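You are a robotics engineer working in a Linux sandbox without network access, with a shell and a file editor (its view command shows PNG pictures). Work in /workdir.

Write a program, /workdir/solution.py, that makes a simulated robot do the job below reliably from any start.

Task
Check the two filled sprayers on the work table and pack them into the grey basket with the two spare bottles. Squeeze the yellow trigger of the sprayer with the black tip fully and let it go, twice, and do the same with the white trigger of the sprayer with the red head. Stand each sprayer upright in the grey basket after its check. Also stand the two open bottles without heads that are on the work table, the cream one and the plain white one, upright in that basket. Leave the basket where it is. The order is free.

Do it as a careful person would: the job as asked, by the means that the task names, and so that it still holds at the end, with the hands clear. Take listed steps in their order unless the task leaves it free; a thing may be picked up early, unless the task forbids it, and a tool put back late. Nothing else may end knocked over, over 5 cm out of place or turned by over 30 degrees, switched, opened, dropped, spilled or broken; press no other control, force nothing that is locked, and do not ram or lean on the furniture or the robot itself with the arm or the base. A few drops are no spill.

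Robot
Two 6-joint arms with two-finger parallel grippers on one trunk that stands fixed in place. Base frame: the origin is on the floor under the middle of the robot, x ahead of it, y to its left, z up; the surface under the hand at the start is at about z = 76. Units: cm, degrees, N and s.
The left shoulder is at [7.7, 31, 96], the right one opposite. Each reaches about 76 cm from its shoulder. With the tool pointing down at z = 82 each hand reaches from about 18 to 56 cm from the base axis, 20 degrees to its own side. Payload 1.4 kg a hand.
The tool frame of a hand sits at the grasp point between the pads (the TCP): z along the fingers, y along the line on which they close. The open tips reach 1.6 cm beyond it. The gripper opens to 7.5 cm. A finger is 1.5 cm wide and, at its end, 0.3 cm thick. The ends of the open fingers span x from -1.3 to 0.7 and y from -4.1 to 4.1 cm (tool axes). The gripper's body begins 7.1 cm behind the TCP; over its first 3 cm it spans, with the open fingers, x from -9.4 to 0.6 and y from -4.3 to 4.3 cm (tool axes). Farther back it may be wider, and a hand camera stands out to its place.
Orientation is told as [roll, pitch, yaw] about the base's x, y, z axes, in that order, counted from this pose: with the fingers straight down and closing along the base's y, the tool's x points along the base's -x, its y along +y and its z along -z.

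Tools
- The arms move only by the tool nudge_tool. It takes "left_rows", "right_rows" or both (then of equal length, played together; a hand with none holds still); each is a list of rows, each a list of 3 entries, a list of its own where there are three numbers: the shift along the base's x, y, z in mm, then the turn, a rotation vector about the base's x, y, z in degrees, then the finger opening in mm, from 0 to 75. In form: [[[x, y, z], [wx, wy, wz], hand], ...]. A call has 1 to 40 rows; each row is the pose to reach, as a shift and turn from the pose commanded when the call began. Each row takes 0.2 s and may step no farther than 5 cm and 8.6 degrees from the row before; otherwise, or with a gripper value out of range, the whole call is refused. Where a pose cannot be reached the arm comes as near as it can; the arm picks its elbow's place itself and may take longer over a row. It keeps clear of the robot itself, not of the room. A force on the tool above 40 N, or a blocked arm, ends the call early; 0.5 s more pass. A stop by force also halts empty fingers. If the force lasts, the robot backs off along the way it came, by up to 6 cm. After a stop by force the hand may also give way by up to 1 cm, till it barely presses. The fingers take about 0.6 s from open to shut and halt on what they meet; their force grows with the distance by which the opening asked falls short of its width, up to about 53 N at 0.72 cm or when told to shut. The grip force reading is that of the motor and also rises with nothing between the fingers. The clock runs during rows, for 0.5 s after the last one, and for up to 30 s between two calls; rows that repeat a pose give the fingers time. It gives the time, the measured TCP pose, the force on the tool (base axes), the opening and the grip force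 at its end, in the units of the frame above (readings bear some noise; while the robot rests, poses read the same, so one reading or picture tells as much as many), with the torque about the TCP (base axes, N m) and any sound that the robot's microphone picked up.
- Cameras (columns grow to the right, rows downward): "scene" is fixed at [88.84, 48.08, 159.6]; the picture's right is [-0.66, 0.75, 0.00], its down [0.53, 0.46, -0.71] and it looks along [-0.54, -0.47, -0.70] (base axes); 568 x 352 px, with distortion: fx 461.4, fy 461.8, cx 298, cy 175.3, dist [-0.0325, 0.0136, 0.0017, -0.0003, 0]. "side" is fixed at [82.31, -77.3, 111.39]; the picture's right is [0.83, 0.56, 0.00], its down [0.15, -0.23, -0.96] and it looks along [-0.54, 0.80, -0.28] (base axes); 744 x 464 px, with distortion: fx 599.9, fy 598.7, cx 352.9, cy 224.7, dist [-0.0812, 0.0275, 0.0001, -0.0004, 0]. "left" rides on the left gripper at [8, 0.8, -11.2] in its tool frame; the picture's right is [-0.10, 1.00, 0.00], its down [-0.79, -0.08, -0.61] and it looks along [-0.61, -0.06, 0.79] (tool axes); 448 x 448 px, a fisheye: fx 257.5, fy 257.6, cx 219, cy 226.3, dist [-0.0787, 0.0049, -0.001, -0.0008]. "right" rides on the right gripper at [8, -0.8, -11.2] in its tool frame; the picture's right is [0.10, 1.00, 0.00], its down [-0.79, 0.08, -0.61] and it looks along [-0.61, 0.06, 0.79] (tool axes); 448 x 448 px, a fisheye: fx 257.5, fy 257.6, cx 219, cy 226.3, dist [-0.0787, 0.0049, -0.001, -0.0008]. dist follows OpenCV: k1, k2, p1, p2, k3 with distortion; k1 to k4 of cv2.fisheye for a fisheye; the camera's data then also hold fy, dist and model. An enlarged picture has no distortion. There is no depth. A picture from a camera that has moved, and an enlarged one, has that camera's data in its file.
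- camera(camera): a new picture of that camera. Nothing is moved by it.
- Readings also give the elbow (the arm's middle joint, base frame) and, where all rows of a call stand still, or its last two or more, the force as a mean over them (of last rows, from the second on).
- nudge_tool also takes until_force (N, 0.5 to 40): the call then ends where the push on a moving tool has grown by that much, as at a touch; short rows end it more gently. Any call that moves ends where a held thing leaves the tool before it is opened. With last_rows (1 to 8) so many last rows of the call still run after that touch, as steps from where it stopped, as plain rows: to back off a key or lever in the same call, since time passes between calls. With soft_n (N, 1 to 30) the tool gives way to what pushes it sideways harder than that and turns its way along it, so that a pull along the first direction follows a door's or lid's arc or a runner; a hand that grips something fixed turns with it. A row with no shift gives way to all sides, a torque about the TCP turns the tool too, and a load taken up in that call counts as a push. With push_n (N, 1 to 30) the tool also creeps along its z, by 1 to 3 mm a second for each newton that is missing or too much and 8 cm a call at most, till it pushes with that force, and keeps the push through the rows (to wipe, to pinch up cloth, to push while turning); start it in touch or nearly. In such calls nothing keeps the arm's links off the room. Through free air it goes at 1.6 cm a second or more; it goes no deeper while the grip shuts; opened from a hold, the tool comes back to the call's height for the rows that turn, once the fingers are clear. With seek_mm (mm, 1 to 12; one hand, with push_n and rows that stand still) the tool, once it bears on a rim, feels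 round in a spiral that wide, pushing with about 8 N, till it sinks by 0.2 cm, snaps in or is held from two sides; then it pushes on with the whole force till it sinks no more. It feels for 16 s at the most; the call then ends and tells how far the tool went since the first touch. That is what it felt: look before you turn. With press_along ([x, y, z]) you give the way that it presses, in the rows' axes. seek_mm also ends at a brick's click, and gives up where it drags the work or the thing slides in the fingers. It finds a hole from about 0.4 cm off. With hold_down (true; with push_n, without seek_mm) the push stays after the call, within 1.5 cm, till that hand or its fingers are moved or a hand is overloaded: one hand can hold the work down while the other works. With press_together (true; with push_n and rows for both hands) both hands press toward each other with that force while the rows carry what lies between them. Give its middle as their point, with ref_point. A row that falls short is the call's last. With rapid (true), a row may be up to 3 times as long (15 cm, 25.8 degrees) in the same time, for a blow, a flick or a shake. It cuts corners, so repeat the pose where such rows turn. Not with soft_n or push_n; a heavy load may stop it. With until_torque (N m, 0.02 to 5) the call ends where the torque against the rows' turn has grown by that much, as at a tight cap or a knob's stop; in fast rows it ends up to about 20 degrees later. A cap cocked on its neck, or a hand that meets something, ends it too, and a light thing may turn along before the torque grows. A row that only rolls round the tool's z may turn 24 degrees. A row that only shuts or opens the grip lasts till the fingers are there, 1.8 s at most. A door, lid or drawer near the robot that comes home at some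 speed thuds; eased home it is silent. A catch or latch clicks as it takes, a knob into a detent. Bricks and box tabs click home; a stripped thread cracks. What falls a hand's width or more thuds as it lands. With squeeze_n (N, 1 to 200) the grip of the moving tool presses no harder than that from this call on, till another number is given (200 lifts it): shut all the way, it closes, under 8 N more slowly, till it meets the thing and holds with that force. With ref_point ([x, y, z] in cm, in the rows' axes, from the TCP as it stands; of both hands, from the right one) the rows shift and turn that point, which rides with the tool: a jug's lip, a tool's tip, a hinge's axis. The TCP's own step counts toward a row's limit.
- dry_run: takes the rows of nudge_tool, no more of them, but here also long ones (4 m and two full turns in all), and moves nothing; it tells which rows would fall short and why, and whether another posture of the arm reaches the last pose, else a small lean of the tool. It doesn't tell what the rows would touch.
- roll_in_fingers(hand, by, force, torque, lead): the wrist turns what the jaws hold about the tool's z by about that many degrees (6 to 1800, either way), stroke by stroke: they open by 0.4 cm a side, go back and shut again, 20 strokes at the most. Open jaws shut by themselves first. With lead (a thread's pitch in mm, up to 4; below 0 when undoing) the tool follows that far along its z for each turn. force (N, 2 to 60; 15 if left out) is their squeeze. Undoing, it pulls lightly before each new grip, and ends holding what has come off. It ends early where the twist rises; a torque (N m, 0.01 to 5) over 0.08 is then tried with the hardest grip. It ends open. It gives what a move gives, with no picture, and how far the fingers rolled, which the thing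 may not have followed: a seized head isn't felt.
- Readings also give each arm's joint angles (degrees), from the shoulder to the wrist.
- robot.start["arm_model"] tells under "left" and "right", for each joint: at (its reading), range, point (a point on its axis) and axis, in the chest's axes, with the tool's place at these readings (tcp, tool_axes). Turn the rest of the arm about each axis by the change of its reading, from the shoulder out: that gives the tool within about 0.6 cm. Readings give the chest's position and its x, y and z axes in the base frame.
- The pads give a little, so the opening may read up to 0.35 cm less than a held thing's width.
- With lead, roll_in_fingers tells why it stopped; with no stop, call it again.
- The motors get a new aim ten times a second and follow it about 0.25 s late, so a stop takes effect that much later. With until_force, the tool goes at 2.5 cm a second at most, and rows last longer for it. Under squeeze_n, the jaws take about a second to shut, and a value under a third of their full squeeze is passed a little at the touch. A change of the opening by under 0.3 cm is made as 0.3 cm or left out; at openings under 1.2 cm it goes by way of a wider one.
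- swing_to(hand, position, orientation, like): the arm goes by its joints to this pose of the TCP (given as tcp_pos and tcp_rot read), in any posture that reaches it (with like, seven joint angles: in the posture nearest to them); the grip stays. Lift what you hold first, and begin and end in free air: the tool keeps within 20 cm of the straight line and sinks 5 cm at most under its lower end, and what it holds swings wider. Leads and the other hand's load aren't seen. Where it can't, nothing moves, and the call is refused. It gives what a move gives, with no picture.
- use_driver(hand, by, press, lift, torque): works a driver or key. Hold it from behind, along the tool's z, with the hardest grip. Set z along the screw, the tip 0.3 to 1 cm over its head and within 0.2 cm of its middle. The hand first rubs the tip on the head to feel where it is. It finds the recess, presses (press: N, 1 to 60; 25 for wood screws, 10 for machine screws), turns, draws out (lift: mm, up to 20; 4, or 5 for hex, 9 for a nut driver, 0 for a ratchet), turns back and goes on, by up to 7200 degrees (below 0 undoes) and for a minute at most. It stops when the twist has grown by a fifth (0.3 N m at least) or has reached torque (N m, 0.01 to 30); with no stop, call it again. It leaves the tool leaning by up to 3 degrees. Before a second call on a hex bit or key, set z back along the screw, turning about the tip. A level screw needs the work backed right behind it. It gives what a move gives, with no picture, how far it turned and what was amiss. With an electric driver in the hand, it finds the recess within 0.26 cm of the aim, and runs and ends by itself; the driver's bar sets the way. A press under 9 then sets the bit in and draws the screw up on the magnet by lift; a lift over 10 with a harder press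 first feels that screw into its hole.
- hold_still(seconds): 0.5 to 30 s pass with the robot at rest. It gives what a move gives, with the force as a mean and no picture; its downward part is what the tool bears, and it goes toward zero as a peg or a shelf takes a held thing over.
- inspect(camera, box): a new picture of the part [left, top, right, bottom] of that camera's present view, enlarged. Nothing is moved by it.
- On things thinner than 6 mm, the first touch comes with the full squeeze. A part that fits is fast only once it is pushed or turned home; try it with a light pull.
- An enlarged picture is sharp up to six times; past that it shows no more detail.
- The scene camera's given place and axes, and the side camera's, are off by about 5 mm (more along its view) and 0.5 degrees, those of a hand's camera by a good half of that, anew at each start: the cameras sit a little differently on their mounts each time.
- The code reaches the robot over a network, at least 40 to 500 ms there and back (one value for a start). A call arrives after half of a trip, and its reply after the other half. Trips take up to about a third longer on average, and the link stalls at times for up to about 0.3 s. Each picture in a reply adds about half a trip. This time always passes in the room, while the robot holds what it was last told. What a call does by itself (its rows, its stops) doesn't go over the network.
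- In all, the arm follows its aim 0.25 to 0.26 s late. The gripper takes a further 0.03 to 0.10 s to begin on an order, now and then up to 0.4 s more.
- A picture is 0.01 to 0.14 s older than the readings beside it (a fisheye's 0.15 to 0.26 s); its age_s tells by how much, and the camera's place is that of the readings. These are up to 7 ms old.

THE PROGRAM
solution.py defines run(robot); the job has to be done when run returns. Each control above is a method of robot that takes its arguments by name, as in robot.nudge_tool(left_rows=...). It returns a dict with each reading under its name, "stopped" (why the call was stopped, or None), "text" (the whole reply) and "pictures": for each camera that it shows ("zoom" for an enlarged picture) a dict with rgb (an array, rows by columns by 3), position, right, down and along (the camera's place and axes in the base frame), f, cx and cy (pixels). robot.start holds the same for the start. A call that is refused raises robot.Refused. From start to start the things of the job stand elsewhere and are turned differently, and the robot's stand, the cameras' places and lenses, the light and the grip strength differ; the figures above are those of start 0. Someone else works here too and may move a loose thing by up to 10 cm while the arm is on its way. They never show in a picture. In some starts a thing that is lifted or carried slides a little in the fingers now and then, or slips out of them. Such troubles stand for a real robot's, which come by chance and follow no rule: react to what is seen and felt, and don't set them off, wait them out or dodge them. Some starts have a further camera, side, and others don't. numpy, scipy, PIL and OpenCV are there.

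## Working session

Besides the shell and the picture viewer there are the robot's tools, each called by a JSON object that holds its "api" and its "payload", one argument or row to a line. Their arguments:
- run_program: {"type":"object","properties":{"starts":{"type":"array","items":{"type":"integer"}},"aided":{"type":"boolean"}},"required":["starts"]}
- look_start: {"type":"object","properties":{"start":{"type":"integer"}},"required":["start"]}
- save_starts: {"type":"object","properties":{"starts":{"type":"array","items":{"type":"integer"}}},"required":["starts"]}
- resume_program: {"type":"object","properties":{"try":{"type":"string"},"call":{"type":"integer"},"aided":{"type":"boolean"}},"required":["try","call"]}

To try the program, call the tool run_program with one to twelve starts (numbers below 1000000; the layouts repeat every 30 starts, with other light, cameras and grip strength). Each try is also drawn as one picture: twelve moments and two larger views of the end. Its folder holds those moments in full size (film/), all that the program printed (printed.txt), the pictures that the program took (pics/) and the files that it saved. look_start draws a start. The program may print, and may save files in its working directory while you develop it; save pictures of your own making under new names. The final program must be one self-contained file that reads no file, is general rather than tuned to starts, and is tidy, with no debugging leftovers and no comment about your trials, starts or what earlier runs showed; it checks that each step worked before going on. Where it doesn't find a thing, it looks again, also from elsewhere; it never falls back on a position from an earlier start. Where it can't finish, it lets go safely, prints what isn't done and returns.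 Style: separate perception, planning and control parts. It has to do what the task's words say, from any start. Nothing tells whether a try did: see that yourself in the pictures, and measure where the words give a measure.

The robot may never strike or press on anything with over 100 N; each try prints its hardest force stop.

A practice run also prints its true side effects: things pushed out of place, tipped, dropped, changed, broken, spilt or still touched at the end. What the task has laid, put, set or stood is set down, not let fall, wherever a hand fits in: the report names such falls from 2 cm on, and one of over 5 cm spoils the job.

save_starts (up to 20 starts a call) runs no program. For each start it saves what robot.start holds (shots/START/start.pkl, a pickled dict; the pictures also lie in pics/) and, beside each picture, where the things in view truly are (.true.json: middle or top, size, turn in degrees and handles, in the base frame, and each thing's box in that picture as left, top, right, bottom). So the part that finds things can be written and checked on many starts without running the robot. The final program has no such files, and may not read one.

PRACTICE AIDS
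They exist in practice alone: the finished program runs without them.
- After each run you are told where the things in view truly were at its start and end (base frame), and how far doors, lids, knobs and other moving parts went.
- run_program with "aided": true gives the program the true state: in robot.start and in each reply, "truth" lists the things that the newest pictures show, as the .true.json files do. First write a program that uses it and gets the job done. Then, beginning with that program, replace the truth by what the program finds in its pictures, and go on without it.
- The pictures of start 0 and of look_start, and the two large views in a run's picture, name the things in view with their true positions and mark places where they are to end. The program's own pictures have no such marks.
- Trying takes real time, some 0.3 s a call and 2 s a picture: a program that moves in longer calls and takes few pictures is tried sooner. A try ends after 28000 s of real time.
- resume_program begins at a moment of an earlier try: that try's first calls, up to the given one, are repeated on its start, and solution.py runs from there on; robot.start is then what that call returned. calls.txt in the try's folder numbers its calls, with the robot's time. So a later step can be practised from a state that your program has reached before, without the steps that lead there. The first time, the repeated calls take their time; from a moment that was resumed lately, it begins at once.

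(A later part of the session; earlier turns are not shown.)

{"api": "run_program", "payload": {
  "starts": [5000,1006,10019,12001,13004,14010,15014,16027,17003,18008,19021,20033],
  "aided": true
}}

```text
start 5000: the program ran to its end; ended at 477 s after 243 calls; force stops 0; side effects: none; picture: runs/024_start5000/film.png
truly, at the start (base frame, cm): black-tipped spray head trigger middle [37.0, 30.4, 92.4], turned to -0.0 degrees (shut 0.0, open 20.0); spray bottle middle [37.0, 27.0, 83.7], turned -90.0 degrees; grey basket top [55.2, -2.2, 76.3], turned -4.0 degrees; red spray head trigger middle [37.0, -30.5, 92.4], turned to -0.0 degrees (shut 0.0, open 20.0); spray bottle middle [37.0, -27.0, 83.7], turned 90.0 degrees; spray bottle middle [48.2, -27.1, 83.7], turned 93.0 degrees; spray bottle middle [58.2, 22.7, 83.7], turned 90.0 degrees; black-tipped spray head middle [37.0, 27.4, 86.8], turned -90.0 degrees; red spray head middle [37.0, -27.4, 86.8], turned 90.0 degrees; black-tipped spray head nozzle middle [37.0, 31.9, 96.3], turned to 90.0 degrees (shut 0.0, open 90.0); red spray head nozzle middle [37.0, -31.9, 96.3], turned to 90.0 degrees (shut 0.0, open 90.0); basket middle [55.2, -2.2, 81.3], turned -4.0 degrees
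truly, at the end (base frame, cm): black-tipped spray head trigger middle [67.0, -5.9, 92.7], turned to -0.0 degrees (shut 0.0, open 20.0); spray bottle middle [63.8, -7.2, 84.0], turned -159.0 degrees; grey basket top [55.2, -2.2, 76.3], turned -4.0 degrees; red spray head trigger middle [62.7, 0.3, 92.7], turned to -0.0 degrees (shut 0.0, open 20.0); spray bottle middle [59.6, 1.9, 84.0], turned 153.0 degrees; spray bottle middle [52.1, -6.4, 84.0], turned 117.0 degrees; spray bottle middle [46.9, 2.9, 84.0], turned 64.0 degrees
truly, parts that move: black-tipped spray head trigger turns from 0 (shut) to 20 (open) degrees: -0 at the start, -0 to 20 on the way, -0 at the end; red spray head trigger turns from 0 (shut) to 20 (open) degrees: -0 at the start, -0 to 20 on the way, -0 at the end; black-tipped spray head nozzle turns from 0 (shut) to 90 (open) degrees: 90 at the start, 90 to 90 on the way, 90 at the end; red spray head nozzle turns from 0 (shut) to 90 (open) degrees: 90 at the start, 90 to 90 on the way, 90 at the end
The job is done.

start 1006: the program ran to its end; ended at 423 s after 245 calls; force stops 0; side effects: none; picture: runs/024_start1006/film.png
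truly, at the start (base frame, cm): black-tipped spray head trigger middle [37.0, 35.5, 92.4], turned to -0.0 degrees (shut 0.0, open 20.0); spray bottle middle [37.0, 32.0, 83.7], turned -90.0 degrees; grey basket top [56.7, 4.0, 76.3], turned 81.0 degrees; red spray head trigger middle [37.0, -25.5, 92.4], turned to -0.0 degrees (shut 0.0, open 20.0); spray bottle middle [37.0, -22.0, 83.7], turned 90.0 degrees; spray bottle middle [49.0, -21.1, 83.7], turned 90.0 degrees; spray bottle middle [58.4, 38.7, 83.7], turned -174.0 degrees; red spray head middle [37.0, -22.4, 86.8], turned 90.0 degrees; black-tipped spray head middle [37.0, 32.4, 86.8], turned -90.0 degrees; red spray head nozzle middle [37.0, -26.9, 96.3], turned to 90.0 degrees (shut 0.0, open 90.0); black-tipped spray head nozzle middle [37.0, 36.9, 96.3], turned to 90.0 degrees (shut 0.0, open 90.0); basket middle [56.7, 4.0, 81.3], turned 81.0 degrees
truly, at the end (base frame, cm): black-tipped spray head trigger middle [64.4, 2.2, 92.7], turned to -0.0 degrees (shut 0.0, open 20.0); spray bottle middle [61.4, 0.5, 84.0], turned -151.0 degrees; grey basket top [56.7, 4.0, 76.3], turned 81.0 degrees; red spray head trigger middle [66.5, 10.4, 92.7], turned to -0.0 degrees (shut 0.0, open 20.0); spray bottle middle [63.3, 11.5, 84.0], turned 162.0 degrees; spray bottle middle [50.7, -3.7, 84.0], turned 109.0 degrees; spray bottle middle [52.8, 7.6, 84.0], turned 154.0 degrees
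truly, parts that move: black-tipped spray head trigger turns from 0 (shut) to 20 (open) degrees: -0 at the start, -0 to 20 on the way, -0 at the end; red spray head trigger turns from 0 (shut) to 20 (open) degrees: -0 at the start, -0 to 20 on the way, -0 at the end; red spray head nozzle turns from 0 (shut) to 90 (open) degrees: 90 at the start, 90 to 90 on the way, 90 at the end; black-tipped spray head nozzle turns from 0 (shut) to 90 (open) degrees: 90 at the start, 90 to 90 on the way, 90 at the end; seedling turns from -85 (shut) to 85 (open) degrees: 0 at the start, 0 to 0 on the way, 0 at the end; seedling turns from -85 (shut) to 85 (open) degrees: 0 at the start, 0 to 0 on the way, 0 at the end; seedling turns from -85 (shut) to 85 (open) degrees: 0 at the start, 0 to 0 on the way, 0 at the end
The job is done.

start 10019: the program ran to its end; ended at 522 s after 300 calls; force stops 0; side effects: none; picture: runs/024_start10019/film.png
truly, at the start (base frame, cm): black-tipped spray head trigger middle [32.0, 30.4, 92.4], turned to -0.0 degrees (shut 0.0, open 20.0); spray bottle middle [32.0, 27.0, 83.7], turned -90.0 degrees; grey basket top [46.8, 2.0, 76.3], turned -2.0 degrees; red spray head trigger middle [32.0, -30.5, 92.4], turned to -0.0 degrees (shut 0.0, open 20.0); spray bottle middle [32.0, -27.0, 83.7], turned 90.0 degrees; spray bottle middle [58.0, -26.6, 83.7], turned 2.0 degrees; spray bottle middle [55.1, 39.1, 83.7], turned 178.0 degrees; black-tipped spray head middle [32.0, 27.4, 86.8], turned -90.0 degrees; red spray head middle [32.0, -27.4, 86.8], turned 90.0 degrees; black-tipped spray head nozzle middle [32.0, 31.9, 96.3], turned to 90.0 degrees (shut 0.0, open 90.0); red spray head nozzle middle [32.0,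 -31.9, 96.3], turned to 90.0 degrees (shut 0.0, open 90.0); basket middle [46.8, 2.0, 81.3], turned -2.0 degrees
truly, at the end (base frame, cm): black-tipped spray head trigger middle [58.9, -0.9, 92.7], turned to -0.0 degrees (shut 0.0, open 20.0); spray bottle middle [55.8, -2.5, 84.0], turned -151.0 degrees; grey basket top [46.8, 2.0, 76.3], turned -2.0 degrees; red spray head trigger middle [46.8, -0.4, 92.7], turned to -0.0 degrees (shut 0.0, open 20.0); spray bottle middle [44.0, -2.5, 84.0], turned -144.0 degrees; spray bottle middle [38.1, 7.2, 84.0], turned 47.0 degrees; spray bottle middle [50.4, 6.4, 84.0], turned 136.0 degrees; red spray head middle [44.3, -2.3, 87.1], turned -144.0 degrees; red spray head nozzle middle [47.9, 0.4, 96.6], turned to 90.0 degrees (shut 0.0, open 90.0); black-tipped spray head middle [56.2, -2.4, 87.1], turned -151.0 degrees
truly, parts that move: black-tipped spray head trigger turns from 0 (shut) to 20 (open) degrees: -0 at the start, -0 to 20 on the way, -0 at the end; red spray head trigger turns from 0 (shut) to 20 (open) degrees: -0 at the start, -0 to 20 on the way, -0 at the end; black-tipped spray head nozzle turns from 0 (shut) to 90 (open) degrees: 90 at the start, 90 to 90 on the way, 90 at the end; red spray head nozzle turns from 0 (shut) to 90 (open) degrees: 90 at the start, 90 to 90 on the way, 90 at the end; seedling turns from -85 (shut) to 85 (open) degrees: 0 at the start, 0 to 0 on the way, 0 at the end; seedling turns from -85 (shut) to 85 (open) degrees: 0 at the start, 0 to 0 on the way, 0 at the end; seedling turns from -85 (shut) to 85 (open) degrees: 0 at the start, 0 to 0 on the way, 0 at the end; seedling turns from -85 (shut) to 85 (open) degrees: 0 at the start, 0 to 0 on the way, 0 at the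 end
The job is done.

start 12001: the program ran to its end; ended at 412 s after 273 calls; force stops 0; side effects: none; picture: runs/024_start12001/film.png
truly, at the start (base frame, cm): black-tipped spray head trigger middle [37.0, 35.4, 92.4], turned to -0.0 degrees (shut 0.0, open 20.0); spray bottle middle [37.0, 32.0, 83.7], turned -90.0 degrees; grey basket top [42.0, 0.5, 76.3], turned -168.0 degrees; red spray head trigger middle [37.0, -25.5, 92.4], turned to -0.0 degrees (shut 0.0, open 20.0); spray bottle middle [37.0, -22.0, 83.7], turned 90.0 degrees; spray bottle middle [52.0, -21.0, 83.7], turned -90.0 degrees; spray bottle middle [66.8, 34.4, 83.7], turned 173.0 degrees; black-tipped spray head middle [37.0, 32.4, 86.8], turned -90.0 degrees; red spray head middle [37.0, -22.4, 86.8], turned 90.0 degrees; red spray head nozzle middle [37.0, -26.9, 96.3], turned to 90.0 degrees (shut 0.0, open 90.0); black-tipped spray head nozzle middle [37.0, 36.9, 96.3], turned to 90.0 degrees (shut 0.0, open 90.0); basket middle [42.0, 0.5, 81.3], turned -168.0 degrees
truly, at the end (base frame, cm): black-tipped spray head trigger middle [34.7, 1.0, 92.7], turned to -0.0 degrees (shut 0.0, open 20.0); spray bottle middle [32.3, 3.5, 84.0], turned 135.0 degrees; grey basket top [42.0, 0.5, 76.3], turned -168.0 degrees; red spray head trigger middle [47.7, 3.7, 92.7], turned to -0.0 degrees (shut 0.0, open 20.0); spray bottle middle [44.8, 5.6, 84.0], turned 148.0 degrees; spray bottle middle [40.3, -4.7, 84.0], turned -65.0 degrees; spray bottle middle [51.9, -2.4, 84.0], turned 133.0 degrees; black-tipped spray head middle [32.6, 3.2, 87.1], turned 135.0 degrees; black-tipped spray head nozzle middle [35.7, 0.0, 96.6], turned to 90.0 degrees (shut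 0.0, open 90.0); red spray head middle [45.1, 5.4, 87.1], turned 148.0 degrees; red spray head nozzle middle [48.9, 3.0, 96.6], turned to 90.0 degrees (shut 0.0, open 90.0)
truly, parts that move: black-tipped spray head trigger turns from 0 (shut) to 20 (open) degrees: -0 at the start, -0 to 20 on the way, -0 at the end; red spray head trigger turns from 0 (shut) to 20 (open) degrees: -0 at the start, -0 to 20 on the way, -0 at the end; red spray head nozzle turns from 0 (shut) to 90 (open) degrees: 90 at the start, 90 to 90 on the way, 90 at the end; black-tipped spray head nozzle turns from 0 (shut) to 90 (open) degrees: 90 at the start, 90 to 90 on the way, 90 at the end
Setback: there is no clear way for the left arm.
The job is done.

start 13004: the program ran to its end; ended at 503 s after 268 calls; force stops 0; side effects: none; picture: runs/024_start13004/film.png
truly, at the start (base frame, cm): black-tipped spray head trigger middle [37.0, 30.4, 92.4], turned to -0.0 degrees (shut 0.0, open 20.0); spray bottle middle [37.0, 27.0, 83.7], turned -90.0 degrees; grey basket top [58.0, -3.0, 76.3], turned 11.0 degrees; red spray head trigger middle [37.0, -30.5, 92.4], turned to -0.0 degrees (shut 0.0, open 20.0); spray bottle middle [37.0, -27.0, 83.7], turned 90.0 degrees; spray bottle middle [52.8, -36.6, 83.7], turned -87.0 degrees; spray bottle middle [63.0, 30.2, 83.7], turned -180.0 degrees; black-tipped spray head middle [37.0, 27.4, 86.8], turned -90.0 degrees; black-tipped spray head nozzle middle [37.0, 31.9, 96.3], turned to 90.0 degrees (shut 0.0, open 90.0); red spray head middle [37.0, -27.4, 86.8], turned 90.0 degrees; red spray head nozzle middle [37.0, -31.9, 96.3], turned to 90.0 degrees (shut 0.0, open 90.0); basket middle [58.0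, -3.0, 81.3], turned 11.0 degrees
truly, at the end (base frame, cm): black-tipped spray head trigger middle [53.8, -7.4, 92.7], turned to -0.0 degrees (shut 0.0, open 20.0); spray bottle middle [50.7, -8.9, 84.0], turned -155.0 degrees; grey basket top [58.0, -3.0, 76.3], turned 11.0 degrees; red spray head trigger middle [69.1, 1.3, 92.7], turned to -0.0 degrees (shut 0.0, open 20.0); spray bottle middle [65.9, 2.7, 84.0], turned 156.0 degrees; spray bottle middle [62.1, -6.9, 84.0], turned -72.0 degrees; spray bottle middle [54.3, 0.9, 84.0], turned 150.0 degrees; black-tipped spray head middle [51.0, -8.7, 87.1], turned -155.0 degrees; black-tipped spray head nozzle middle [55.1, -6.8, 96.6], turned to 90.0 degrees (shut 0.0, open 90.0)
truly, parts that move: black-tipped spray head trigger turns from 0 (shut) to 20 (open) degrees: -0 at the start, -0 to 20 on the way, -0 at the end; red spray head trigger turns from 0 (shut) to 20 (open) degrees: -0 at the start, -0 to 20 on the way, -0 at the end; black-tipped spray head nozzle turns from 0 (shut) to 90 (open) degrees: 90 at the start, 90 to 90 on the way, 90 at the end; red spray head nozzle turns from 0 (shut) to 90 (open) degrees: 90 at the start, 90 to 90 on the way, 90 at the end; seedling turns from -85 (shut) to 85 (open) degrees: 0 at the start, 0 to 0 on the way, 0 at the end
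The job is done.

start 14010: the program ran to its end; ended at 374 s after 245 calls; force stops 0; side effects: none; picture: runs/024_start14010/film.png
truly, at the start (base frame, cm): black-tipped spray head trigger middle [37.0, 25.4, 92.4], turned to -0.0 degrees (shut 0.0, open 20.0); spray bottle middle [37.0, 22.0, 83.7], turned -90.0 degrees; grey basket top [57.1, -1.6, 76.3], turned 16.0 degrees; red spray head trigger middle [37.0, -35.5, 92.4], turned to -0.0 degrees (shut 0.0, open 20.0); spray bottle middle [37.0, -32.0, 83.7], turned 90.0 degrees; spray bottle middle [50.1, -26.2, 83.7], turned -88.0 degrees; spray bottle middle [53.5, 31.3, 83.7], turned -11.0 degrees; black-tipped spray head middle [37.0, 22.4, 86.8], turned -90.0 degrees; black-tipped spray head nozzle middle [37.0, 26.9, 96.3], turned to 90.0 degrees (shut 0.0, open 90.0); red spray head middle [37.0, -32.4, 86.8], turned 90.0 degrees; red spray head nozzle middle [37.0, -36.9, 96.3], turned to 90.0 degrees (shut 0.0, open 90.0); basket middle [57.1, -1.6, 81.3], turned 16.0 degrees
truly, at the end (base frame, cm): black-tipped spray head trigger middle [53.5, -6.9, 92.7], turned to -0.0 degrees (shut 0.0, open 20.0); spray bottle middle [50.4, -8.4, 84.0], turned -154.0 degrees; grey basket top [57.1, -1.6, 76.3], turned 16.0 degrees; red spray head trigger middle [67.6, 3.3, 92.7], turned to -0.0 degrees (shut 0.0, open 20.0); spray bottle middle [64.5, 4.7, 84.0], turned 156.0 degrees; spray bottle middle [61.6, -5.3, 84.0], turned -39.0 degrees; spray bottle middle [53.0, 2.0, 84.0], turned -28.0 degrees; black-tipped spray head middle [50.8, -8.2, 87.1], turned -154.0 degrees; black-tipped spray head nozzle middle [54.8, -6.3, 96.6], turned to 90.0 degrees (shut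 0.0, open 90.0)
truly, parts that move: black-tipped spray head trigger turns from 0 (shut) to 20 (open) degrees: -0 at the start, -0 to 20 on the way, -0 at the end; red spray head trigger turns from 0 (shut) to 20 (open) degrees: -0 at the start, -0 to 20 on the way, -0 at the end; black-tipped spray head nozzle turns from 0 (shut) to 90 (open) degrees: 90 at the start, 90 to 90 on the way, 90 at the end; red spray head nozzle turns from 0 (shut) to 90 (open) degrees: 90 at the start, 90 to 90 on the way, 90 at the end; seedling turns from -85 (shut) to 85 (open) degrees: 0 at the start, 0 to 0 on the way, 0 at the end; seedling turns from -85 (shut) to 85 (open) degrees: 0 at the start, 0 to 0 on the way, 0 at the end; seedling turns from -85 (shut) to 85 (open) degrees: 0 at the start, 0 to 0 on the way, 0 at the end
The job is done.

start 15014: the program ran to its end; ended at 398 s after 257 calls; force stops 0; side effects: none; picture: runs/024_start15014/film.png
truly, at the start (base frame, cm): black-tipped spray head trigger middle [37.0, 30.4, 92.4], turned to -0.0 degrees (shut 0.0, open 20.0); spray bottle middle [37.0, 27.0, 83.7], turned -90.0 degrees; grey basket top [58.0, -3.0, 76.3], turned 11.0 degrees; red spray head trigger middle [37.0, -30.5, 92.4], turned to -0.0 degrees (shut 0.0, open 20.0); spray bottle middle [37.0, -27.0, 83.7], turned 90.0 degrees; spray bottle middle [52.8, -36.6, 83.7], turned -87.0 degrees; spray bottle middle [63.0, 30.2, 83.7], turned -180.0 degrees; black-tipped spray head middle [37.0, 27.4, 86.8], turned -90.0 degrees; red spray head middle [37.0, -27.4, 86.8], turned 90.0 degrees; black-tipped spray head nozzle middle [37.0, 31.9, 96.3], turned to 90.0 degrees (shut 0.0, open 90.0); red spray head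 nozzle middle [37.0, -31.9, 96.3], turned to 90.0 degrees (shut 0.0, open 90.0); basket middle [58.0, -3.0, 81.3], turned 11.0 degrees
truly, at the end (base frame, cm): black-tipped spray head trigger middle [59.7, -6.6, 92.7], turned to -0.0 degrees (shut 0.0, open 20.0); spray bottle middle [56.6, -8.0, 84.0], turned -157.0 degrees; red spray head trigger middle [51.8, -2.5, 92.7], turned to -0.0 degrees (shut 0.0, open 20.0); spray bottle middle [49.0, -0.5, 84.0], turned 144.0 degrees; spray bottle middle [67.8, -6.0, 84.0], turned -75.0 degrees; spray bottle middle [60.5, 2.6, 84.0], turned 138.0 degrees; red spray head nozzle middle [53.0, -3.4, 96.6], turned to 90.0 degrees (shut 0.0, open 90.0); red spray head middle [49.3, -0.7, 87.1], turned 144.0 degrees; black-tipped spray head middle [56.9, -7.8, 87.1], turned -157.0 degrees; black-tipped spray head nozzle middle [61.0, -6.1, 96.6], turned to 90.0 degrees (shut 0.0, open 90.0)
truly, parts that move: black-tipped spray head trigger turns from 0 (shut) to 20 (open) degrees: -0 at the start, -0 to 20 on the way, -0 at the end; red spray head trigger turns from 0 (shut) to 20 (open) degrees: -0 at the start, -0 to 20 on the way, -0 at the end; black-tipped spray head nozzle turns from 0 (shut) to 90 (open) degrees: 90 at the start, 90 to 90 on the way, 90 at the end; red spray head nozzle turns from 0 (shut) to 90 (open) degrees: 90 at the start, 90 to 90 on the way, 90 at the end; seedling turns from -85 (shut) to 85 (open) degrees: 0 at the start, 0 to 0 on the way, 0 at the end
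The job is done.

start 16027: the program ran to its end; ended at 383 s after 247 calls; force stops 0; side effects: none; picture: runs/024_start16027/film.png
truly, at the start (base frame, cm): black-tipped spray head trigger middle [37.0, 25.4, 92.4], turned to -0.0 degrees (shut 0.0, open 20.0); spray bottle middle [37.0, 22.0, 83.7], turned -90.0 degrees; grey basket top [51.9, -8.8, 76.3], turned -167.0 degrees; red spray head trigger middle [37.0, -35.5, 92.4], turned to -0.0 degrees (shut 0.0, open 20.0); spray bottle middle [37.0, -32.0, 83.7], turned 90.0 degrees; spray bottle middle [51.3, -35.3, 83.7], turned -90.0 degrees; spray bottle middle [62.4, 25.5, 83.7], turned -5.0 degrees; red spray head middle [37.0, -32.4, 86.8], turned 90.0 degrees; black-tipped spray head middle [37.0, 22.4, 86.8], turned -90.0 degrees; black-tipped spray head nozzle middle [37.0, 26.9, 96.3], turned to 90.0 degrees (shut 0.0, open 90.0); red spray head nozzle middle [37.0, -36.9, 96.3], turned to 90.0 degrees (shut 0.0, open 90.0); basket middle [51.9, -8.8, 81.3], turned -167.0 degrees
truly, at the end (base frame, cm): black-tipped spray head trigger middle [63.5, -0.1, 92.7], turned to -0.0 degrees (shut 0.0, open 20.0); spray bottle middle [60.4, -1.7, 84.0], turned -153.0 degrees; grey basket top [51.9, -8.8, 76.3], turned -167.0 degrees; red spray head trigger middle [47.8, -14.3, 92.7], turned to -0.0 degrees (shut 0.0, open 20.0); spray bottle middle [44.6, -15.5, 84.0], turned -160.0 degrees; spray bottle middle [56.5, -12.4, 84.0], turned -19.0 degrees; spray bottle middle [48.1, -5.2, 84.0], turned -40.0 degrees; red spray head middle [44.9, -15.4, 87.1], turned -160.0 degrees; red spray head nozzle middle [49.1, -13.8, 96.6], turned to 90.0 degrees (shut 0.0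, open 90.0)
truly, parts that move: black-tipped spray head trigger turns from 0 (shut) to 20 (open) degrees: -0 at the start, -0 to 20 on the way, -0 at the end; red spray head trigger turns from 0 (shut) to 20 (open) degrees: -0 at the start, -0 to 20 on the way, -0 at the end; black-tipped spray head nozzle turns from 0 (shut) to 90 (open) degrees: 90 at the start, 90 to 90 on the way, 90 at the end; red spray head nozzle turns from 0 (shut) to 90 (open) degrees: 90 at the start, 90 to 90 on the way, 90 at the end; seedling turns from -85 (shut) to 85 (open) degrees: 0 at the start, 0 to 0 on the way, 0 at the end
The job is done.

start 17003: the program ran to its end; ended at 394 s after 237 calls; force stops 0; side effects: none; picture: runs/024_start17003/film.png
truly, at the start (base frame, cm): black-tipped spray head trigger middle [37.0, 30.4, 92.4], turned to -0.0 degrees (shut 0.0, open 20.0); spray bottle middle [37.0, 27.0, 83.7], turned -90.0 degrees; grey basket top [46.7, 3.5, 76.3], turned 173.0 degrees; red spray head trigger middle [37.0, -30.5, 92.4], turned to -0.0 degrees (shut 0.0, open 20.0); spray bottle middle [37.0, -27.0, 83.7], turned 90.0 degrees; spray bottle middle [62.2, -35.2, 83.7], turned 179.0 degrees; spray bottle middle [53.8, 27.3, 83.7], turned -74.0 degrees; black-tipped spray head middle [37.0, 27.4, 86.8], turned -90.0 degrees; red spray head middle [37.0, -27.4, 86.8], turned 90.0 degrees; black-tipped spray head nozzle middle [37.0, 31.9, 96.3], turned to 90.0 degrees (shut 0.0, open 90.0); red spray head nozzle middle [37.0, -31.9, 96.3], turned to 90.0 degrees (shut 0.0, open 90.0); basket middle [46.7, 3.5, 81.3], turned 173.0 degrees
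truly, at the end (base frame, cm): black-tipped spray head trigger middle [41.0, 12.6, 92.7], turned to -0.0 degrees (shut 0.0, open 20.0); spray bottle middle [38.8, 10.0, 84.0], turned -130.0 degrees; grey basket top [46.7, 3.5, 76.3], turned 173.0 degrees; red spray head trigger middle [46.3, -3.8, 92.7], turned to -0.0 degrees (shut 0.0, open 20.0); spray bottle middle [43.7, -1.5, 84.0], turned 139.0 degrees; spray bottle middle [55.4, -2.2, 84.0], turned -146.0 degrees; spray bottle middle [50.7, 7.5, 84.0], turned -67.0 degrees; black-tipped spray head nozzle middle [41.9, 13.7, 96.6], turned to 90.0 degrees (shut 0.0, open 90.0); black-tipped spray head middle [39.0, 10.2, 87.1], turned -130.0 degrees; red spray head nozzle middle [47.3, -4.7, 96.6], turned to 90.0 degrees (shut 0.0, open 90.0); red spray head middle [44.0, -1.8, 87.1], turned 139.0 degrees
truly, parts that move: black-tipped spray head trigger turns from 0 (shut) to 20 (open) degrees: -0 at the start, -0 to 20 on the way, -0 at the end; red spray head trigger turns from 0 (shut) to 20 (open) degrees: -0 at the start, -0 to 20 on the way, -0 at the end; black-tipped spray head nozzle turns from 0 (shut) to 90 (open) degrees: 90 at the start, 90 to 90 on the way, 90 at the end; red spray head nozzle turns from 0 (shut) to 90 (open) degrees: 90 at the start, 90 to 90 on the way, 90 at the end
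The job is done.

start 18008: the program ran to its end; ended at 409 s after 241 calls; force stops 0; side effects: none; picture: runs/024_start18008/film.png
truly, at the start (base frame, cm): black-tipped spray head trigger middle [37.0, 30.4, 92.4], turned to -0.0 degrees (shut 0.0, open 20.0); spray bottle middle [37.0, 27.0, 83.7], turned -90.0 degrees; grey basket top [43.1, -5.9, 76.3], turned 3.0 degrees; red spray head trigger middle [37.0, -30.5, 92.4], turned to -0.0 degrees (shut 0.0, open 20.0); spray bottle middle [37.0, -27.0, 83.7], turned 90.0 degrees; spray bottle middle [58.4, -26.3, 83.7], turned 94.0 degrees; spray bottle middle [54.9, 30.9, 83.7], turned 108.0 degrees; black-tipped spray head middle [37.0, 27.4, 86.8], turned -90.0 degrees; black-tipped spray head nozzle middle [37.0, 31.9, 96.3], turned to 90.0 degrees (shut 0.0, open 90.0); red spray head middle [37.0, -27.4, 86.8], turned 90.0 degrees; red spray head nozzle middle [37.0, -31.9, 96.3], turned to 90.0 degrees (shut 0.0, open 90.0); basket middle [43.1, -5.9, 81.3], turned 3.0 degrees
truly, at the end (base frame, cm): black-tipped spray head trigger middle [55.1, 1.5, 92.7], turned to -0.0 degrees (shut 0.0, open 20.0); spray bottle middle [52.2, -0.4, 84.0], turned -147.0 degrees; grey basket top [43.1, -5.9, 76.3], turned 3.0 degrees; red spray head trigger middle [36.5, -14.9, 92.7], turned to -0.0 degrees (shut 0.0, open 20.0); spray bottle middle [34.6, -12.1, 84.0], turned 124.0 degrees; spray bottle middle [46.6, -10.4, 84.0], turned 117.0 degrees; spray bottle middle [40.1, -1.6, 84.0], turned 66.0 degrees; red spray head nozzle middle [37.3, -16.1, 96.6], turned to 90.0 degrees (shut 0.0, open 90.0); red spray head middle [34.8, -12.4, 87.1], turned 124.0 degrees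; black-tipped spray head nozzle middle [56.2, 2.3, 96.6], turned to 90.0 degrees (shut 0.0, open 90.0); basket middle [43.1, -5.9, 81.3], turned 3.0 degrees; black-tipped spray head middle [52.5, -0.2, 87.1], turned -147.0 degrees
truly, parts that move: black-tipped spray head trigger turns from 0 (shut) to 20 (open) degrees: -0 at the start, -0 to 20 on the way, -0 at the end; red spray head trigger turns from 0 (shut) to 20 (open) degrees: -0 at the start, -0 to 20 on the way, -0 at the end; black-tipped spray head nozzle turns from 0 (shut) to 90 (open) degrees: 90 at the start, 90 to 90 on the way, 90 at the end; red spray head nozzle turns from 0 (shut) to 90 (open) degrees: 90 at the start, 90 to 90 on the way, 90 at the end; seedling turns from -85 (shut) to 85 (open) degrees: 0 at the start, 0 to 0 on the way, 0 at the end; seedling turns from -85 (shut) to 85 (open) degrees: 0 at the start, 0 to 0 on the way, 0 at the end; seedling turns from -85 (shut) to 85 (open) degrees: 0 at the start, 0 to 0 on the way, 0 at the end
The job is done.

start 19021: the program ran to its end; ended at 428 s after 246 calls; force stops 0; side effects: none; picture: runs/024_start19021/film.png
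truly, at the start (base frame, cm): black-tipped spray head trigger middle [37.0, 35.4, 92.4], turned to -0.0 degrees (shut 0.0, open 20.0); spray bottle middle [37.0, 32.0, 83.7], turned -90.0 degrees; grey basket top [42.0, 0.5, 76.3], turned -168.0 degrees; red spray head trigger middle [37.0, -25.5, 92.4], turned to -0.0 degrees (shut 0.0, open 20.0); spray bottle middle [37.0, -22.0, 83.7], turned 90.0 degrees; spray bottle middle [52.0, -21.0, 83.7], turned -90.0 degrees; spray bottle middle [66.8, 34.4, 83.7], turned 173.0 degrees; red spray head middle [37.0, -22.4, 86.8], turned 90.0 degrees; red spray head nozzle middle [37.0, -26.9, 96.3], turned to 90.0 degrees (shut 0.0, open 90.0); black-tipped spray head nozzle middle [37.0, 36.9, 96.3], turned to 90.0 degrees (shut 0.0, open 90.0); black-tipped spray head middle [37.0, 32.4, 86.8], turned -90.0 degrees; basket middle [42.0, 0.5, 81.3], turned -168.0 degrees; sponge middle [60.0, 65.0, 77.6]
truly, at the end (base frame, cm): black-tipped spray head trigger middle [34.9, 0.8, 92.7], turned to -0.0 degrees (shut 0.0, open 20.0); spray bottle middle [32.4, 3.2, 84.0], turned 134.0 degrees; grey basket top [42.0, 0.5, 76.3], turned -168.0 degrees; red spray head trigger middle [47.6, 3.6, 92.7], turned to -0.0 degrees (shut 0.0, open 20.0); spray bottle middle [44.7, 5.5, 84.0], turned 148.0 degrees; spray bottle middle [40.4, -4.6, 84.0], turned -65.0 degrees; spray bottle middle [52.0, -2.5, 84.0], turned 133.0 degrees; black-tipped spray head middle [32.7, 3.0, 87.1], turned 134.0 degrees; black-tipped spray head nozzle middle [35.8, -0.2, 96.6], turned to 90.0 degrees (shut 0.0, open 90.0); red spray head middle [45.0, 5.3, 87.1], turned 148.0 degrees; red spray head nozzle middle [48.8, 2.9, 96.6], turned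 to 90.0 degrees (shut 0.0, open 90.0)
truly, parts that move: black-tipped spray head trigger turns from 0 (shut) to 20 (open) degrees: -0 at the start, -0 to 20 on the way, -0 at the end; red spray head trigger turns from 0 (shut) to 20 (open) degrees: -0 at the start, -0 to 20 on the way, -0 at the end; red spray head nozzle turns from 0 (shut) to 90 (open) degrees: 90 at the start, 90 to 90 on the way, 90 at the end; black-tipped spray head nozzle turns from 0 (shut) to 90 (open) degrees: 90 at the start, 90 to 90 on the way, 90 at the end
The job is done.

start 20033: the program ran to its end; ended at 1077 s after 528 calls; force stops 0; side effects: none; picture: runs/024_start20033/film.png
truly, at the start (base frame, cm): black-tipped spray head trigger middle [37.0, 30.4, 92.4], turned to -0.0 degrees (shut 0.0, open 20.0); spray bottle middle [37.0, 27.0, 83.7], turned -90.0 degrees; grey basket top [46.7, 3.5, 76.3], turned 173.0 degrees; red spray head trigger middle [37.0, -30.5, 92.4], turned to -0.0 degrees (shut 0.0, open 20.0); spray bottle middle [37.0, -27.0, 83.7], turned 90.0 degrees; spray bottle middle [62.2, -35.2, 83.7], turned 179.0 degrees; spray bottle middle [53.8, 27.3, 83.7], turned -74.0 degrees; red spray head middle [37.0, -27.4, 86.8], turned 90.0 degrees; black-tipped spray head middle [37.0, 27.4, 86.8], turned -90.0 degrees; red spray head nozzle middle [37.0, -31.9, 96.3], turned to 90.0 degrees (shut 0.0, open 90.0); black-tipped spray head nozzle middle [37.0, 31.9, 96.3], turned to 90.0 degrees (shut 0.0, open 90.0); basket middle [46.7, 3.5, 81.3], turned 173.0 degrees
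truly, at the end (base frame, cm): black-tipped spray head trigger middle [42.4, 8.2, 92.7], turned to -0.0 degrees (shut 0.0, open 20.0); spray bottle middle [39.0, 8.9, 84.0], turned 169.0 degrees; grey basket top [46.7, 3.5, 76.3], turned 173.0 degrees; red spray head trigger middle [53.3, 5.3, 92.7], turned to -0.0 degrees (shut 0.0, open 20.0); spray bottle middle [50.7, 7.6, 84.0], turned 138.0 degrees; spray bottle middle [54.8, -2.5, 84.0], turned -146.0 degrees; spray bottle middle [53.8, 27.3, 83.7], turned -74.0 degrees; black-tipped spray head middle [39.4, 8.8, 87.1], turned 169.0 degrees; black-tipped spray head nozzle middle [43.8, 8.0, 96.6], turned to 90.0 degrees (shut 0.0, open 90.0); red spray head middle [51.0, 7.3, 87.1], turned 138.0 degrees; red spray head nozzle middle [54.3, 4.4, 96.6], turned to 90.0 degrees (shut 0.0, open 90.0)
truly, parts that move: black-tipped spray head trigger turns from 0 (shut) to 20 (open) degrees: -0 at the start, -0 to -0 on the way, -0 at the end; red spray head trigger turns from 0 (shut) to 20 (open) degrees: -0 at the start, -0 to 20 on the way, -0 at the end; red spray head nozzle turns from 0 (shut) to 90 (open) degrees: 90 at the start, 90 to 90 on the way, 90 at the end; black-tipped spray head nozzle turns from 0 (shut) to 90 (open) degrees: 90 at the start, 90 to 90 on the way, 90 at the end
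Setback: the hand's camera does not make out the second open bottle.
Not done: the sprayer with the black tip was not found; the sprayer with the black tip is not checked; the sprayer with the black tip is not in the basket.
```

```bash
cd /workdir && python3 sm.py runs/024_* | cut -c1-200; head -70 runs/024_start20033/dev.txt | cut -c1-160
```

```text
== runs/024_start10019
PICK second left 1.9 p35 g3.4
PICK black left 1.4 p5 g1.92
CHECK black left 1.7 sq4.75/20.0/48.1/1 sq4.75/20.0/49.0/1
PICK red right 1.4 p15 g1.84
PICK black right 1.6 p55 g1.81 unsettled0.55
PICK first right 1.9 p35 g3.51
CHECK red right 1.5 sq4.75/20.0/50.6/1 sq4.75/20.0/49.4/1
PICK red right 1.6 p40 g1.81
The job is done.
== runs/024_start1006
CHECK red right 1.7 sq4.75/20.0/54.6/1 sq4.74/20.0/54.7/1
PICK red left 1.6 p60 g1.81
CHECK black left 1.7 unsettled0.36 sq4.75/20.0/55.0/1 sq4.77/20.0/55.4/1
PICK black right 1.5 p75 g1.84 JUMP0.3/2.3(0.59)
PICK first left 1.8 p35 g3.44
PICK second right 1.9 p35 g3.46
The job is done.
== runs/024_start12001
PICK first left 1.8 p45 g3.35
CHECK red right 1.7 sq4.78/20.0/51.6/1 sq4.75/20.0/54.0/1
PICK red left 1.6 p50 g1.84
Setback: there is no clear way for the left arm.
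PICK red left 1.6 p55 g1.82
PICK second right 1.9 p35 g3.46
CHECK black left 1.7 sq4.78/20.0/53.8/1 sq4.79/20.0/54.2/1
PICK black left 1.6 p25 g1.82
The job is done.
== runs/024_start13004
PICK first right 1.7 p55 g3.5
CHECK red right 1.8 sq4.77/20.0/51.5/1 sq4.77/22.0/50.0/1
PICK red left 1.5 p70 g1.84 020:head e1.0 t1/0 021:head e1.5 t4/4 022:head e1.5 t1/2 023:head e1.3 t2/2 024:head e1.5 t3/3
PICK second left 1.8 p45 g3.38
CHECK black left 1.8 sq4.73/20.0/52.4/1 sq4.75/20.0/52.3/1
PICK black right 1.5 p65 g1.82
The job is done.
== runs/024_start14010
PICK first right 1.7 p55 g3.43
CHECK red right 1.7 sq4.76/20.0/51.8/1 sq4.68/20.0/52.5/1
PICK red left 1.5 p70 JUMP1.3/1.4(0.79) g1.79
PICK second left 1.8 p45 g3.28
CHECK black left 1.7 sq4.76/20.0/50.9/1 sq4.72/20.0/51.8/1
PICK black right 1.6 p55 g1.83 unsettled0.57 046:head e1.0
The job is done.
== runs/024_start15014
PICK second right 1.6 p65 g3.38
PICK first left 1.7 p55 g3.4
CHECK black left 1.8 sq4.77/20.0/52.1/1 sq4.76/20.0/52.0/1
PICK black right 1.5 p65 g1.81
CHECK red right 1.8 sq4.77/22.0/52.4/1 sq4.77/22.0/52.1/1
PICK red left 1.5 p60 g1.81
The job is done.
== runs/024_start16027
PICK second right 1.7 p35 g3.7
CHECK black left 1.8 sq4.75/20.0/57.1/1 sq4.75/20.0/57.5/1
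PICK black right 1.6 p60 g1.82
PICK first left 1.8 p45 g3.37
CHECK red right 1.7 sq4.75/20.0/57.5/1 sq4.72/20.0/57.6/1
PICK red right 1.6 p30 g1.82
The job is done.
== runs/024_start17003
PICK first right 1.8 p45 g3.39
PICK second left 1.8 p45 g3.45
CHECK red right 1.8 sq4.77/20.0/54.0/1 sq4.76/22.0/54.9/1
PICK red left 1.5 p65 g1.84
CHECK black left 1.8 sq4.77/20.0/48.9/1 sq4.75/22.0/54.7/1
PICK black right 1.5 p65 g1.81 !! ["right hand out of reach, approached as far as the arm can: row 1 (row 1: the arm can'
The job is done.
== runs/024_start18008
PICK second right 1.8 p25 g3.69
CHECK black left 1.8 sq4.79/20.0/49.3/1 sq4.71/20.0/49.5/1
PICK black right 1.5 p65 g1.82
PICK first left 1.9 p35 g3.42
CHECK red right 1.8 sq4.75/24.0/50.0/1 sq4.75/20.0/49.9/1
PICK red left 1.5 p60 g1.86
The job is done.
== runs/024_start19021
PICK second left 1.8 p45 g3.41
CHECK red right 1.7 sq4.76/20.0/54.8/1 sq4.73/20.0/53.8/1
PICK red left 1.6 p50 unsettled0.44 g1.82
PICK first right 1.9 p35 g3.41
CHECK black left 1.7 sq4.76/20.0/51.9/1 sq4.73/20.0/54.3/1
PICK black left 1.6 p30 g1.82
The job is done.
== runs/024_start20033
LOOK elsewhere left
LOOK elsewhere left
LOOK elsewhere left
LOOK elsewhere right
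LOOK elsewhere right
LOOK elsewhere right
PICK first right 1.8 p45 g3.49
PICK second left 2.0 p35 017:bottle e2.5
Setback: the hand's camera does not make out the second open bottle.
LOOK elsewhere left
LOOK elsewhere left
LOOK elsewhere left
LOOK elsewhere right
LOOK elsewhere right
LOOK elsewhere right
PICK second left 2.0 p35 g3.7
CHECK red right 1.8 sq4.76/20.0/55.0/1 sq4.76/20.0/51.9/1
PICK red left 1.6 p60 g1.83
LOOK elsewhere left
LOOK elsewhere left
LOOK elsewhere left
LOOK elsewhere right
LOOK elsewhere right
LOOK elsewhere right
LOOK elsewhere left
LOOK elsewhere left
LOOK elsewhere left
LOOK elsewhere right
LOOK elsewhere right
LOOK elsewhere right
LOOK elsewhere left
LOOK elsewhere left
LOOK elsewhere left
LOOK elsewhere right
LOOK elsewhere right
LOOK elsewhere right
LOOK elsewhere left
LOOK elsewhere left
LOOK elsewhere left
LOOK elsewhere right
LOOK elsewhere right
LOOK elsewhere right
LOOK elsewhere left
LOOK elsewhere left
LOOK elsewhere left
LOOK elsewhere right
LOOK elsewhere right
LOOK elsewhere right
LOOK elsewhere left
LOOK elsewhere left
LOOK elsewhere left
LOOK elsewhere right
LOOK elsewhere right
LOOK elsewhere right
LOOK elsewhere left
LOOK elsewhere left
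LOOK elsewhere left
LOOK elsewhere right
LOOK elsewhere right
LOOK elsewhere right
LOOK elsewhere left
LOOK elsewhere left
LOOK elsewhere left
LOOK elsewhere right
LOOK elsewhere right
LOOK elsewhere right
Not done: the sprayer with the black tip was not found; the sprayer with the black tip is not checked; the sprayer with the black tip is not in the basket.
== runs/024_start5000
CHECK black left 1.8 sq4.78/20.0/48.0/1 sq4.72/20.0/50.2/1
PICK black right 1.5 p65 g1.84
CHECK red right 1.8 sq4.75/22.0/49.3/1 sq4.75/20.0/51.0/1
PICK red left 1.6 p60 g1.84
PICK second right 1.9 p35 g3.38
PICK first left 1.9 p35 g3.32 046:tip e1.0
The job is done.

   detect grey basket [47.3  3.7 76. ] 0.51 2.0
   detect sprayer with the red head [ 37.  -27.4  76. ] 0.45 2.0
   detect sprayer with the black tip [35.1 28.5 76. ] 0.28 1.71
   detect first open bottle [ 62.3 -35.9  76. ] 0.62 1.66
   detect second open bottle [37.7 27.  76. ] 0.45 1.56
 0.67/3.9 0.85/3.3 0.84/3.6 0.71/2.7
   detect sprayer with the black tip [25.1 50.8 76. ] -0.11 0.96
 0.67/3.9 0.85/3.3 0.84/3.6 0.71/2.7
   agree l 0.72 step [-0.   0.2  0.3 -1.4  0.2  0.4]
   agree r 0.84 step [-0.6 -0.3 -0.7  1.7 -4.1 -0. ]
  look001 c8 
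LOOK elsewhere left
 0.64/2.0 0.82/2.0 0.88/1.7 0.70/1.6
   detect sprayer with the black tip [ 77.6 -51.   76. ] 0.12 0.99
 0.72/3.7 0.81/4.0 0.85/3.6 0.72/1.7
   detect sprayer with the black tip [ 82.2 -50.2  76. ] -0.1 1.75
 0.72/3.7 0.81/4.0 0.85/3.6 0.72/1.7
   agree l 0.81 step [-0.   0.2 -0.2 -0.4  0.1 -0.1]
   agree r 0.83 step [ 0.2 -0.  -0.   0.1 -0.2 -0. ]
  look002 c13 
LOOK elsewhere left
 0.64/2.0 0.80/2.0 0.88/1.7 0.71/1.6
   detect sprayer with the black tip [ 78.7 -49.7  76. ] 0.06 0.81
 0.66/3.3 0.85/3.0 0.90/2.6 0.71/1.7
   detect sprayer with the black tip [ 77.6 -50.   76. ] -0.05 1.99
 0.66/3.3 0.85/3.0 0.90/2.6 0.71/1.7
   agree l 0.48 step [ 0.  -0.3 -0.   0.4  0.2  0.1]
   agree r 0.83 step [ 0.   0.1 -0.  -0.   0.   0. ]
  look003 c18 
LOOK elsewhere left
 0.64/2.0 0.80/2.0 0.88/1.7 0.69/1.6
   detect sprayer with the black tip [ 82.7 -50.3  76. ] 0.17 0.45
 0.64/3.4 0.85/3.0 0.90/2.6 0.74/2.7
   detect sprayer with the black tip [ 82.6 -50.2  76. ] -0.13 1.4
 0.64/3.4 0.85/3.0 0.90/2.6 0.74/2.7
   agree l 0.66 step [ 0.  -0.   0.   0.1 -0.1  0.2]
   agree r 0.84 step [ 0.1  0.  -0.   0.  -0.  -0. ]
  look004 c23 
LOOK elsewhere right
 0.64/2.0 0.81/2.0 0.88/1.7 0.69/1.6
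   detect sprayer with the black tip [ 82.5 -50.1  76. ] 0.2 0.48
 0.68/3.9 0.78/2.5 0.83/3.4 0.70/3.3
   detect sprayer with the black tip [ 78.5 -50.   76. ] -0.08 1.66
 0.69/3.9 0.78/2.5 0.83/3.4 0.70/3.3
   agree l 0.71 step [-0.   0.1  0.  -0.2 -0.1 -0.3]
   agree r 0.77 step [ 0.2  0.1  0.   0.6 -0.   0.1]
  look005 c29 
LOOK elsewhere right
 0.63/2.0 0.81/2.0 0.88/1.7 0.71/1.6
   detect sprayer with the black tip [ 77.5 -50.4  76. ] 0.13 0.99
 0.67/3.3 0.79/2.5 0.85/3.7 0.70/2.6
   detect sprayer with the black tip [24.8 50.7 76. ] -0.12 0.96
 0.67/3.3 0.79/2.5 0.85/3.7 0.71/2.5
   agree l 0.71 step [ 0.  0. -0.  0.  0. -0.]
   agree r 0.90 step [ 0.1  0.   0.1 -0.5  0.1 -0. ]
  look006 c34 
LOOK elsewhere right
 0.63/2.0 0.80/2.0 0.88/1.7 0.71/1.6
   detect sprayer with the black tip [ 77.5 -51.   76. ] 0.12 0.99
 0.66/3.3 0.81/3.5 0.84/3.4 0.70/2.5
   detect sprayer with the black tip [24.5 51.5 76. ] -0.14 0.89
 0.66/3.3 0.82/3.5 0.84/3.4 0.70/2.5
   agree l 0.70 step [ 0.1  0.  -0.   0.1  0.   0. ]
   agree r 0.86 step [-0.1  0.2 -0.   0.3 -0.  -0. ]
  look007 c39 
PICK first open bottle right 1.8 pitch 135 [ 0.   0.  12.8]
 0.63/1.9 0.78/1.8 0.88/1.7 0.70/1.5
 0.65/2.1 0.81/1.8 0.92/2.7 0.70/1.6
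   agree r 0.93 step [ 0.3  0.2  0.  -0.2  0.4 -0. ]
```

View /workdir/runs/024_start20033/look001.jpg

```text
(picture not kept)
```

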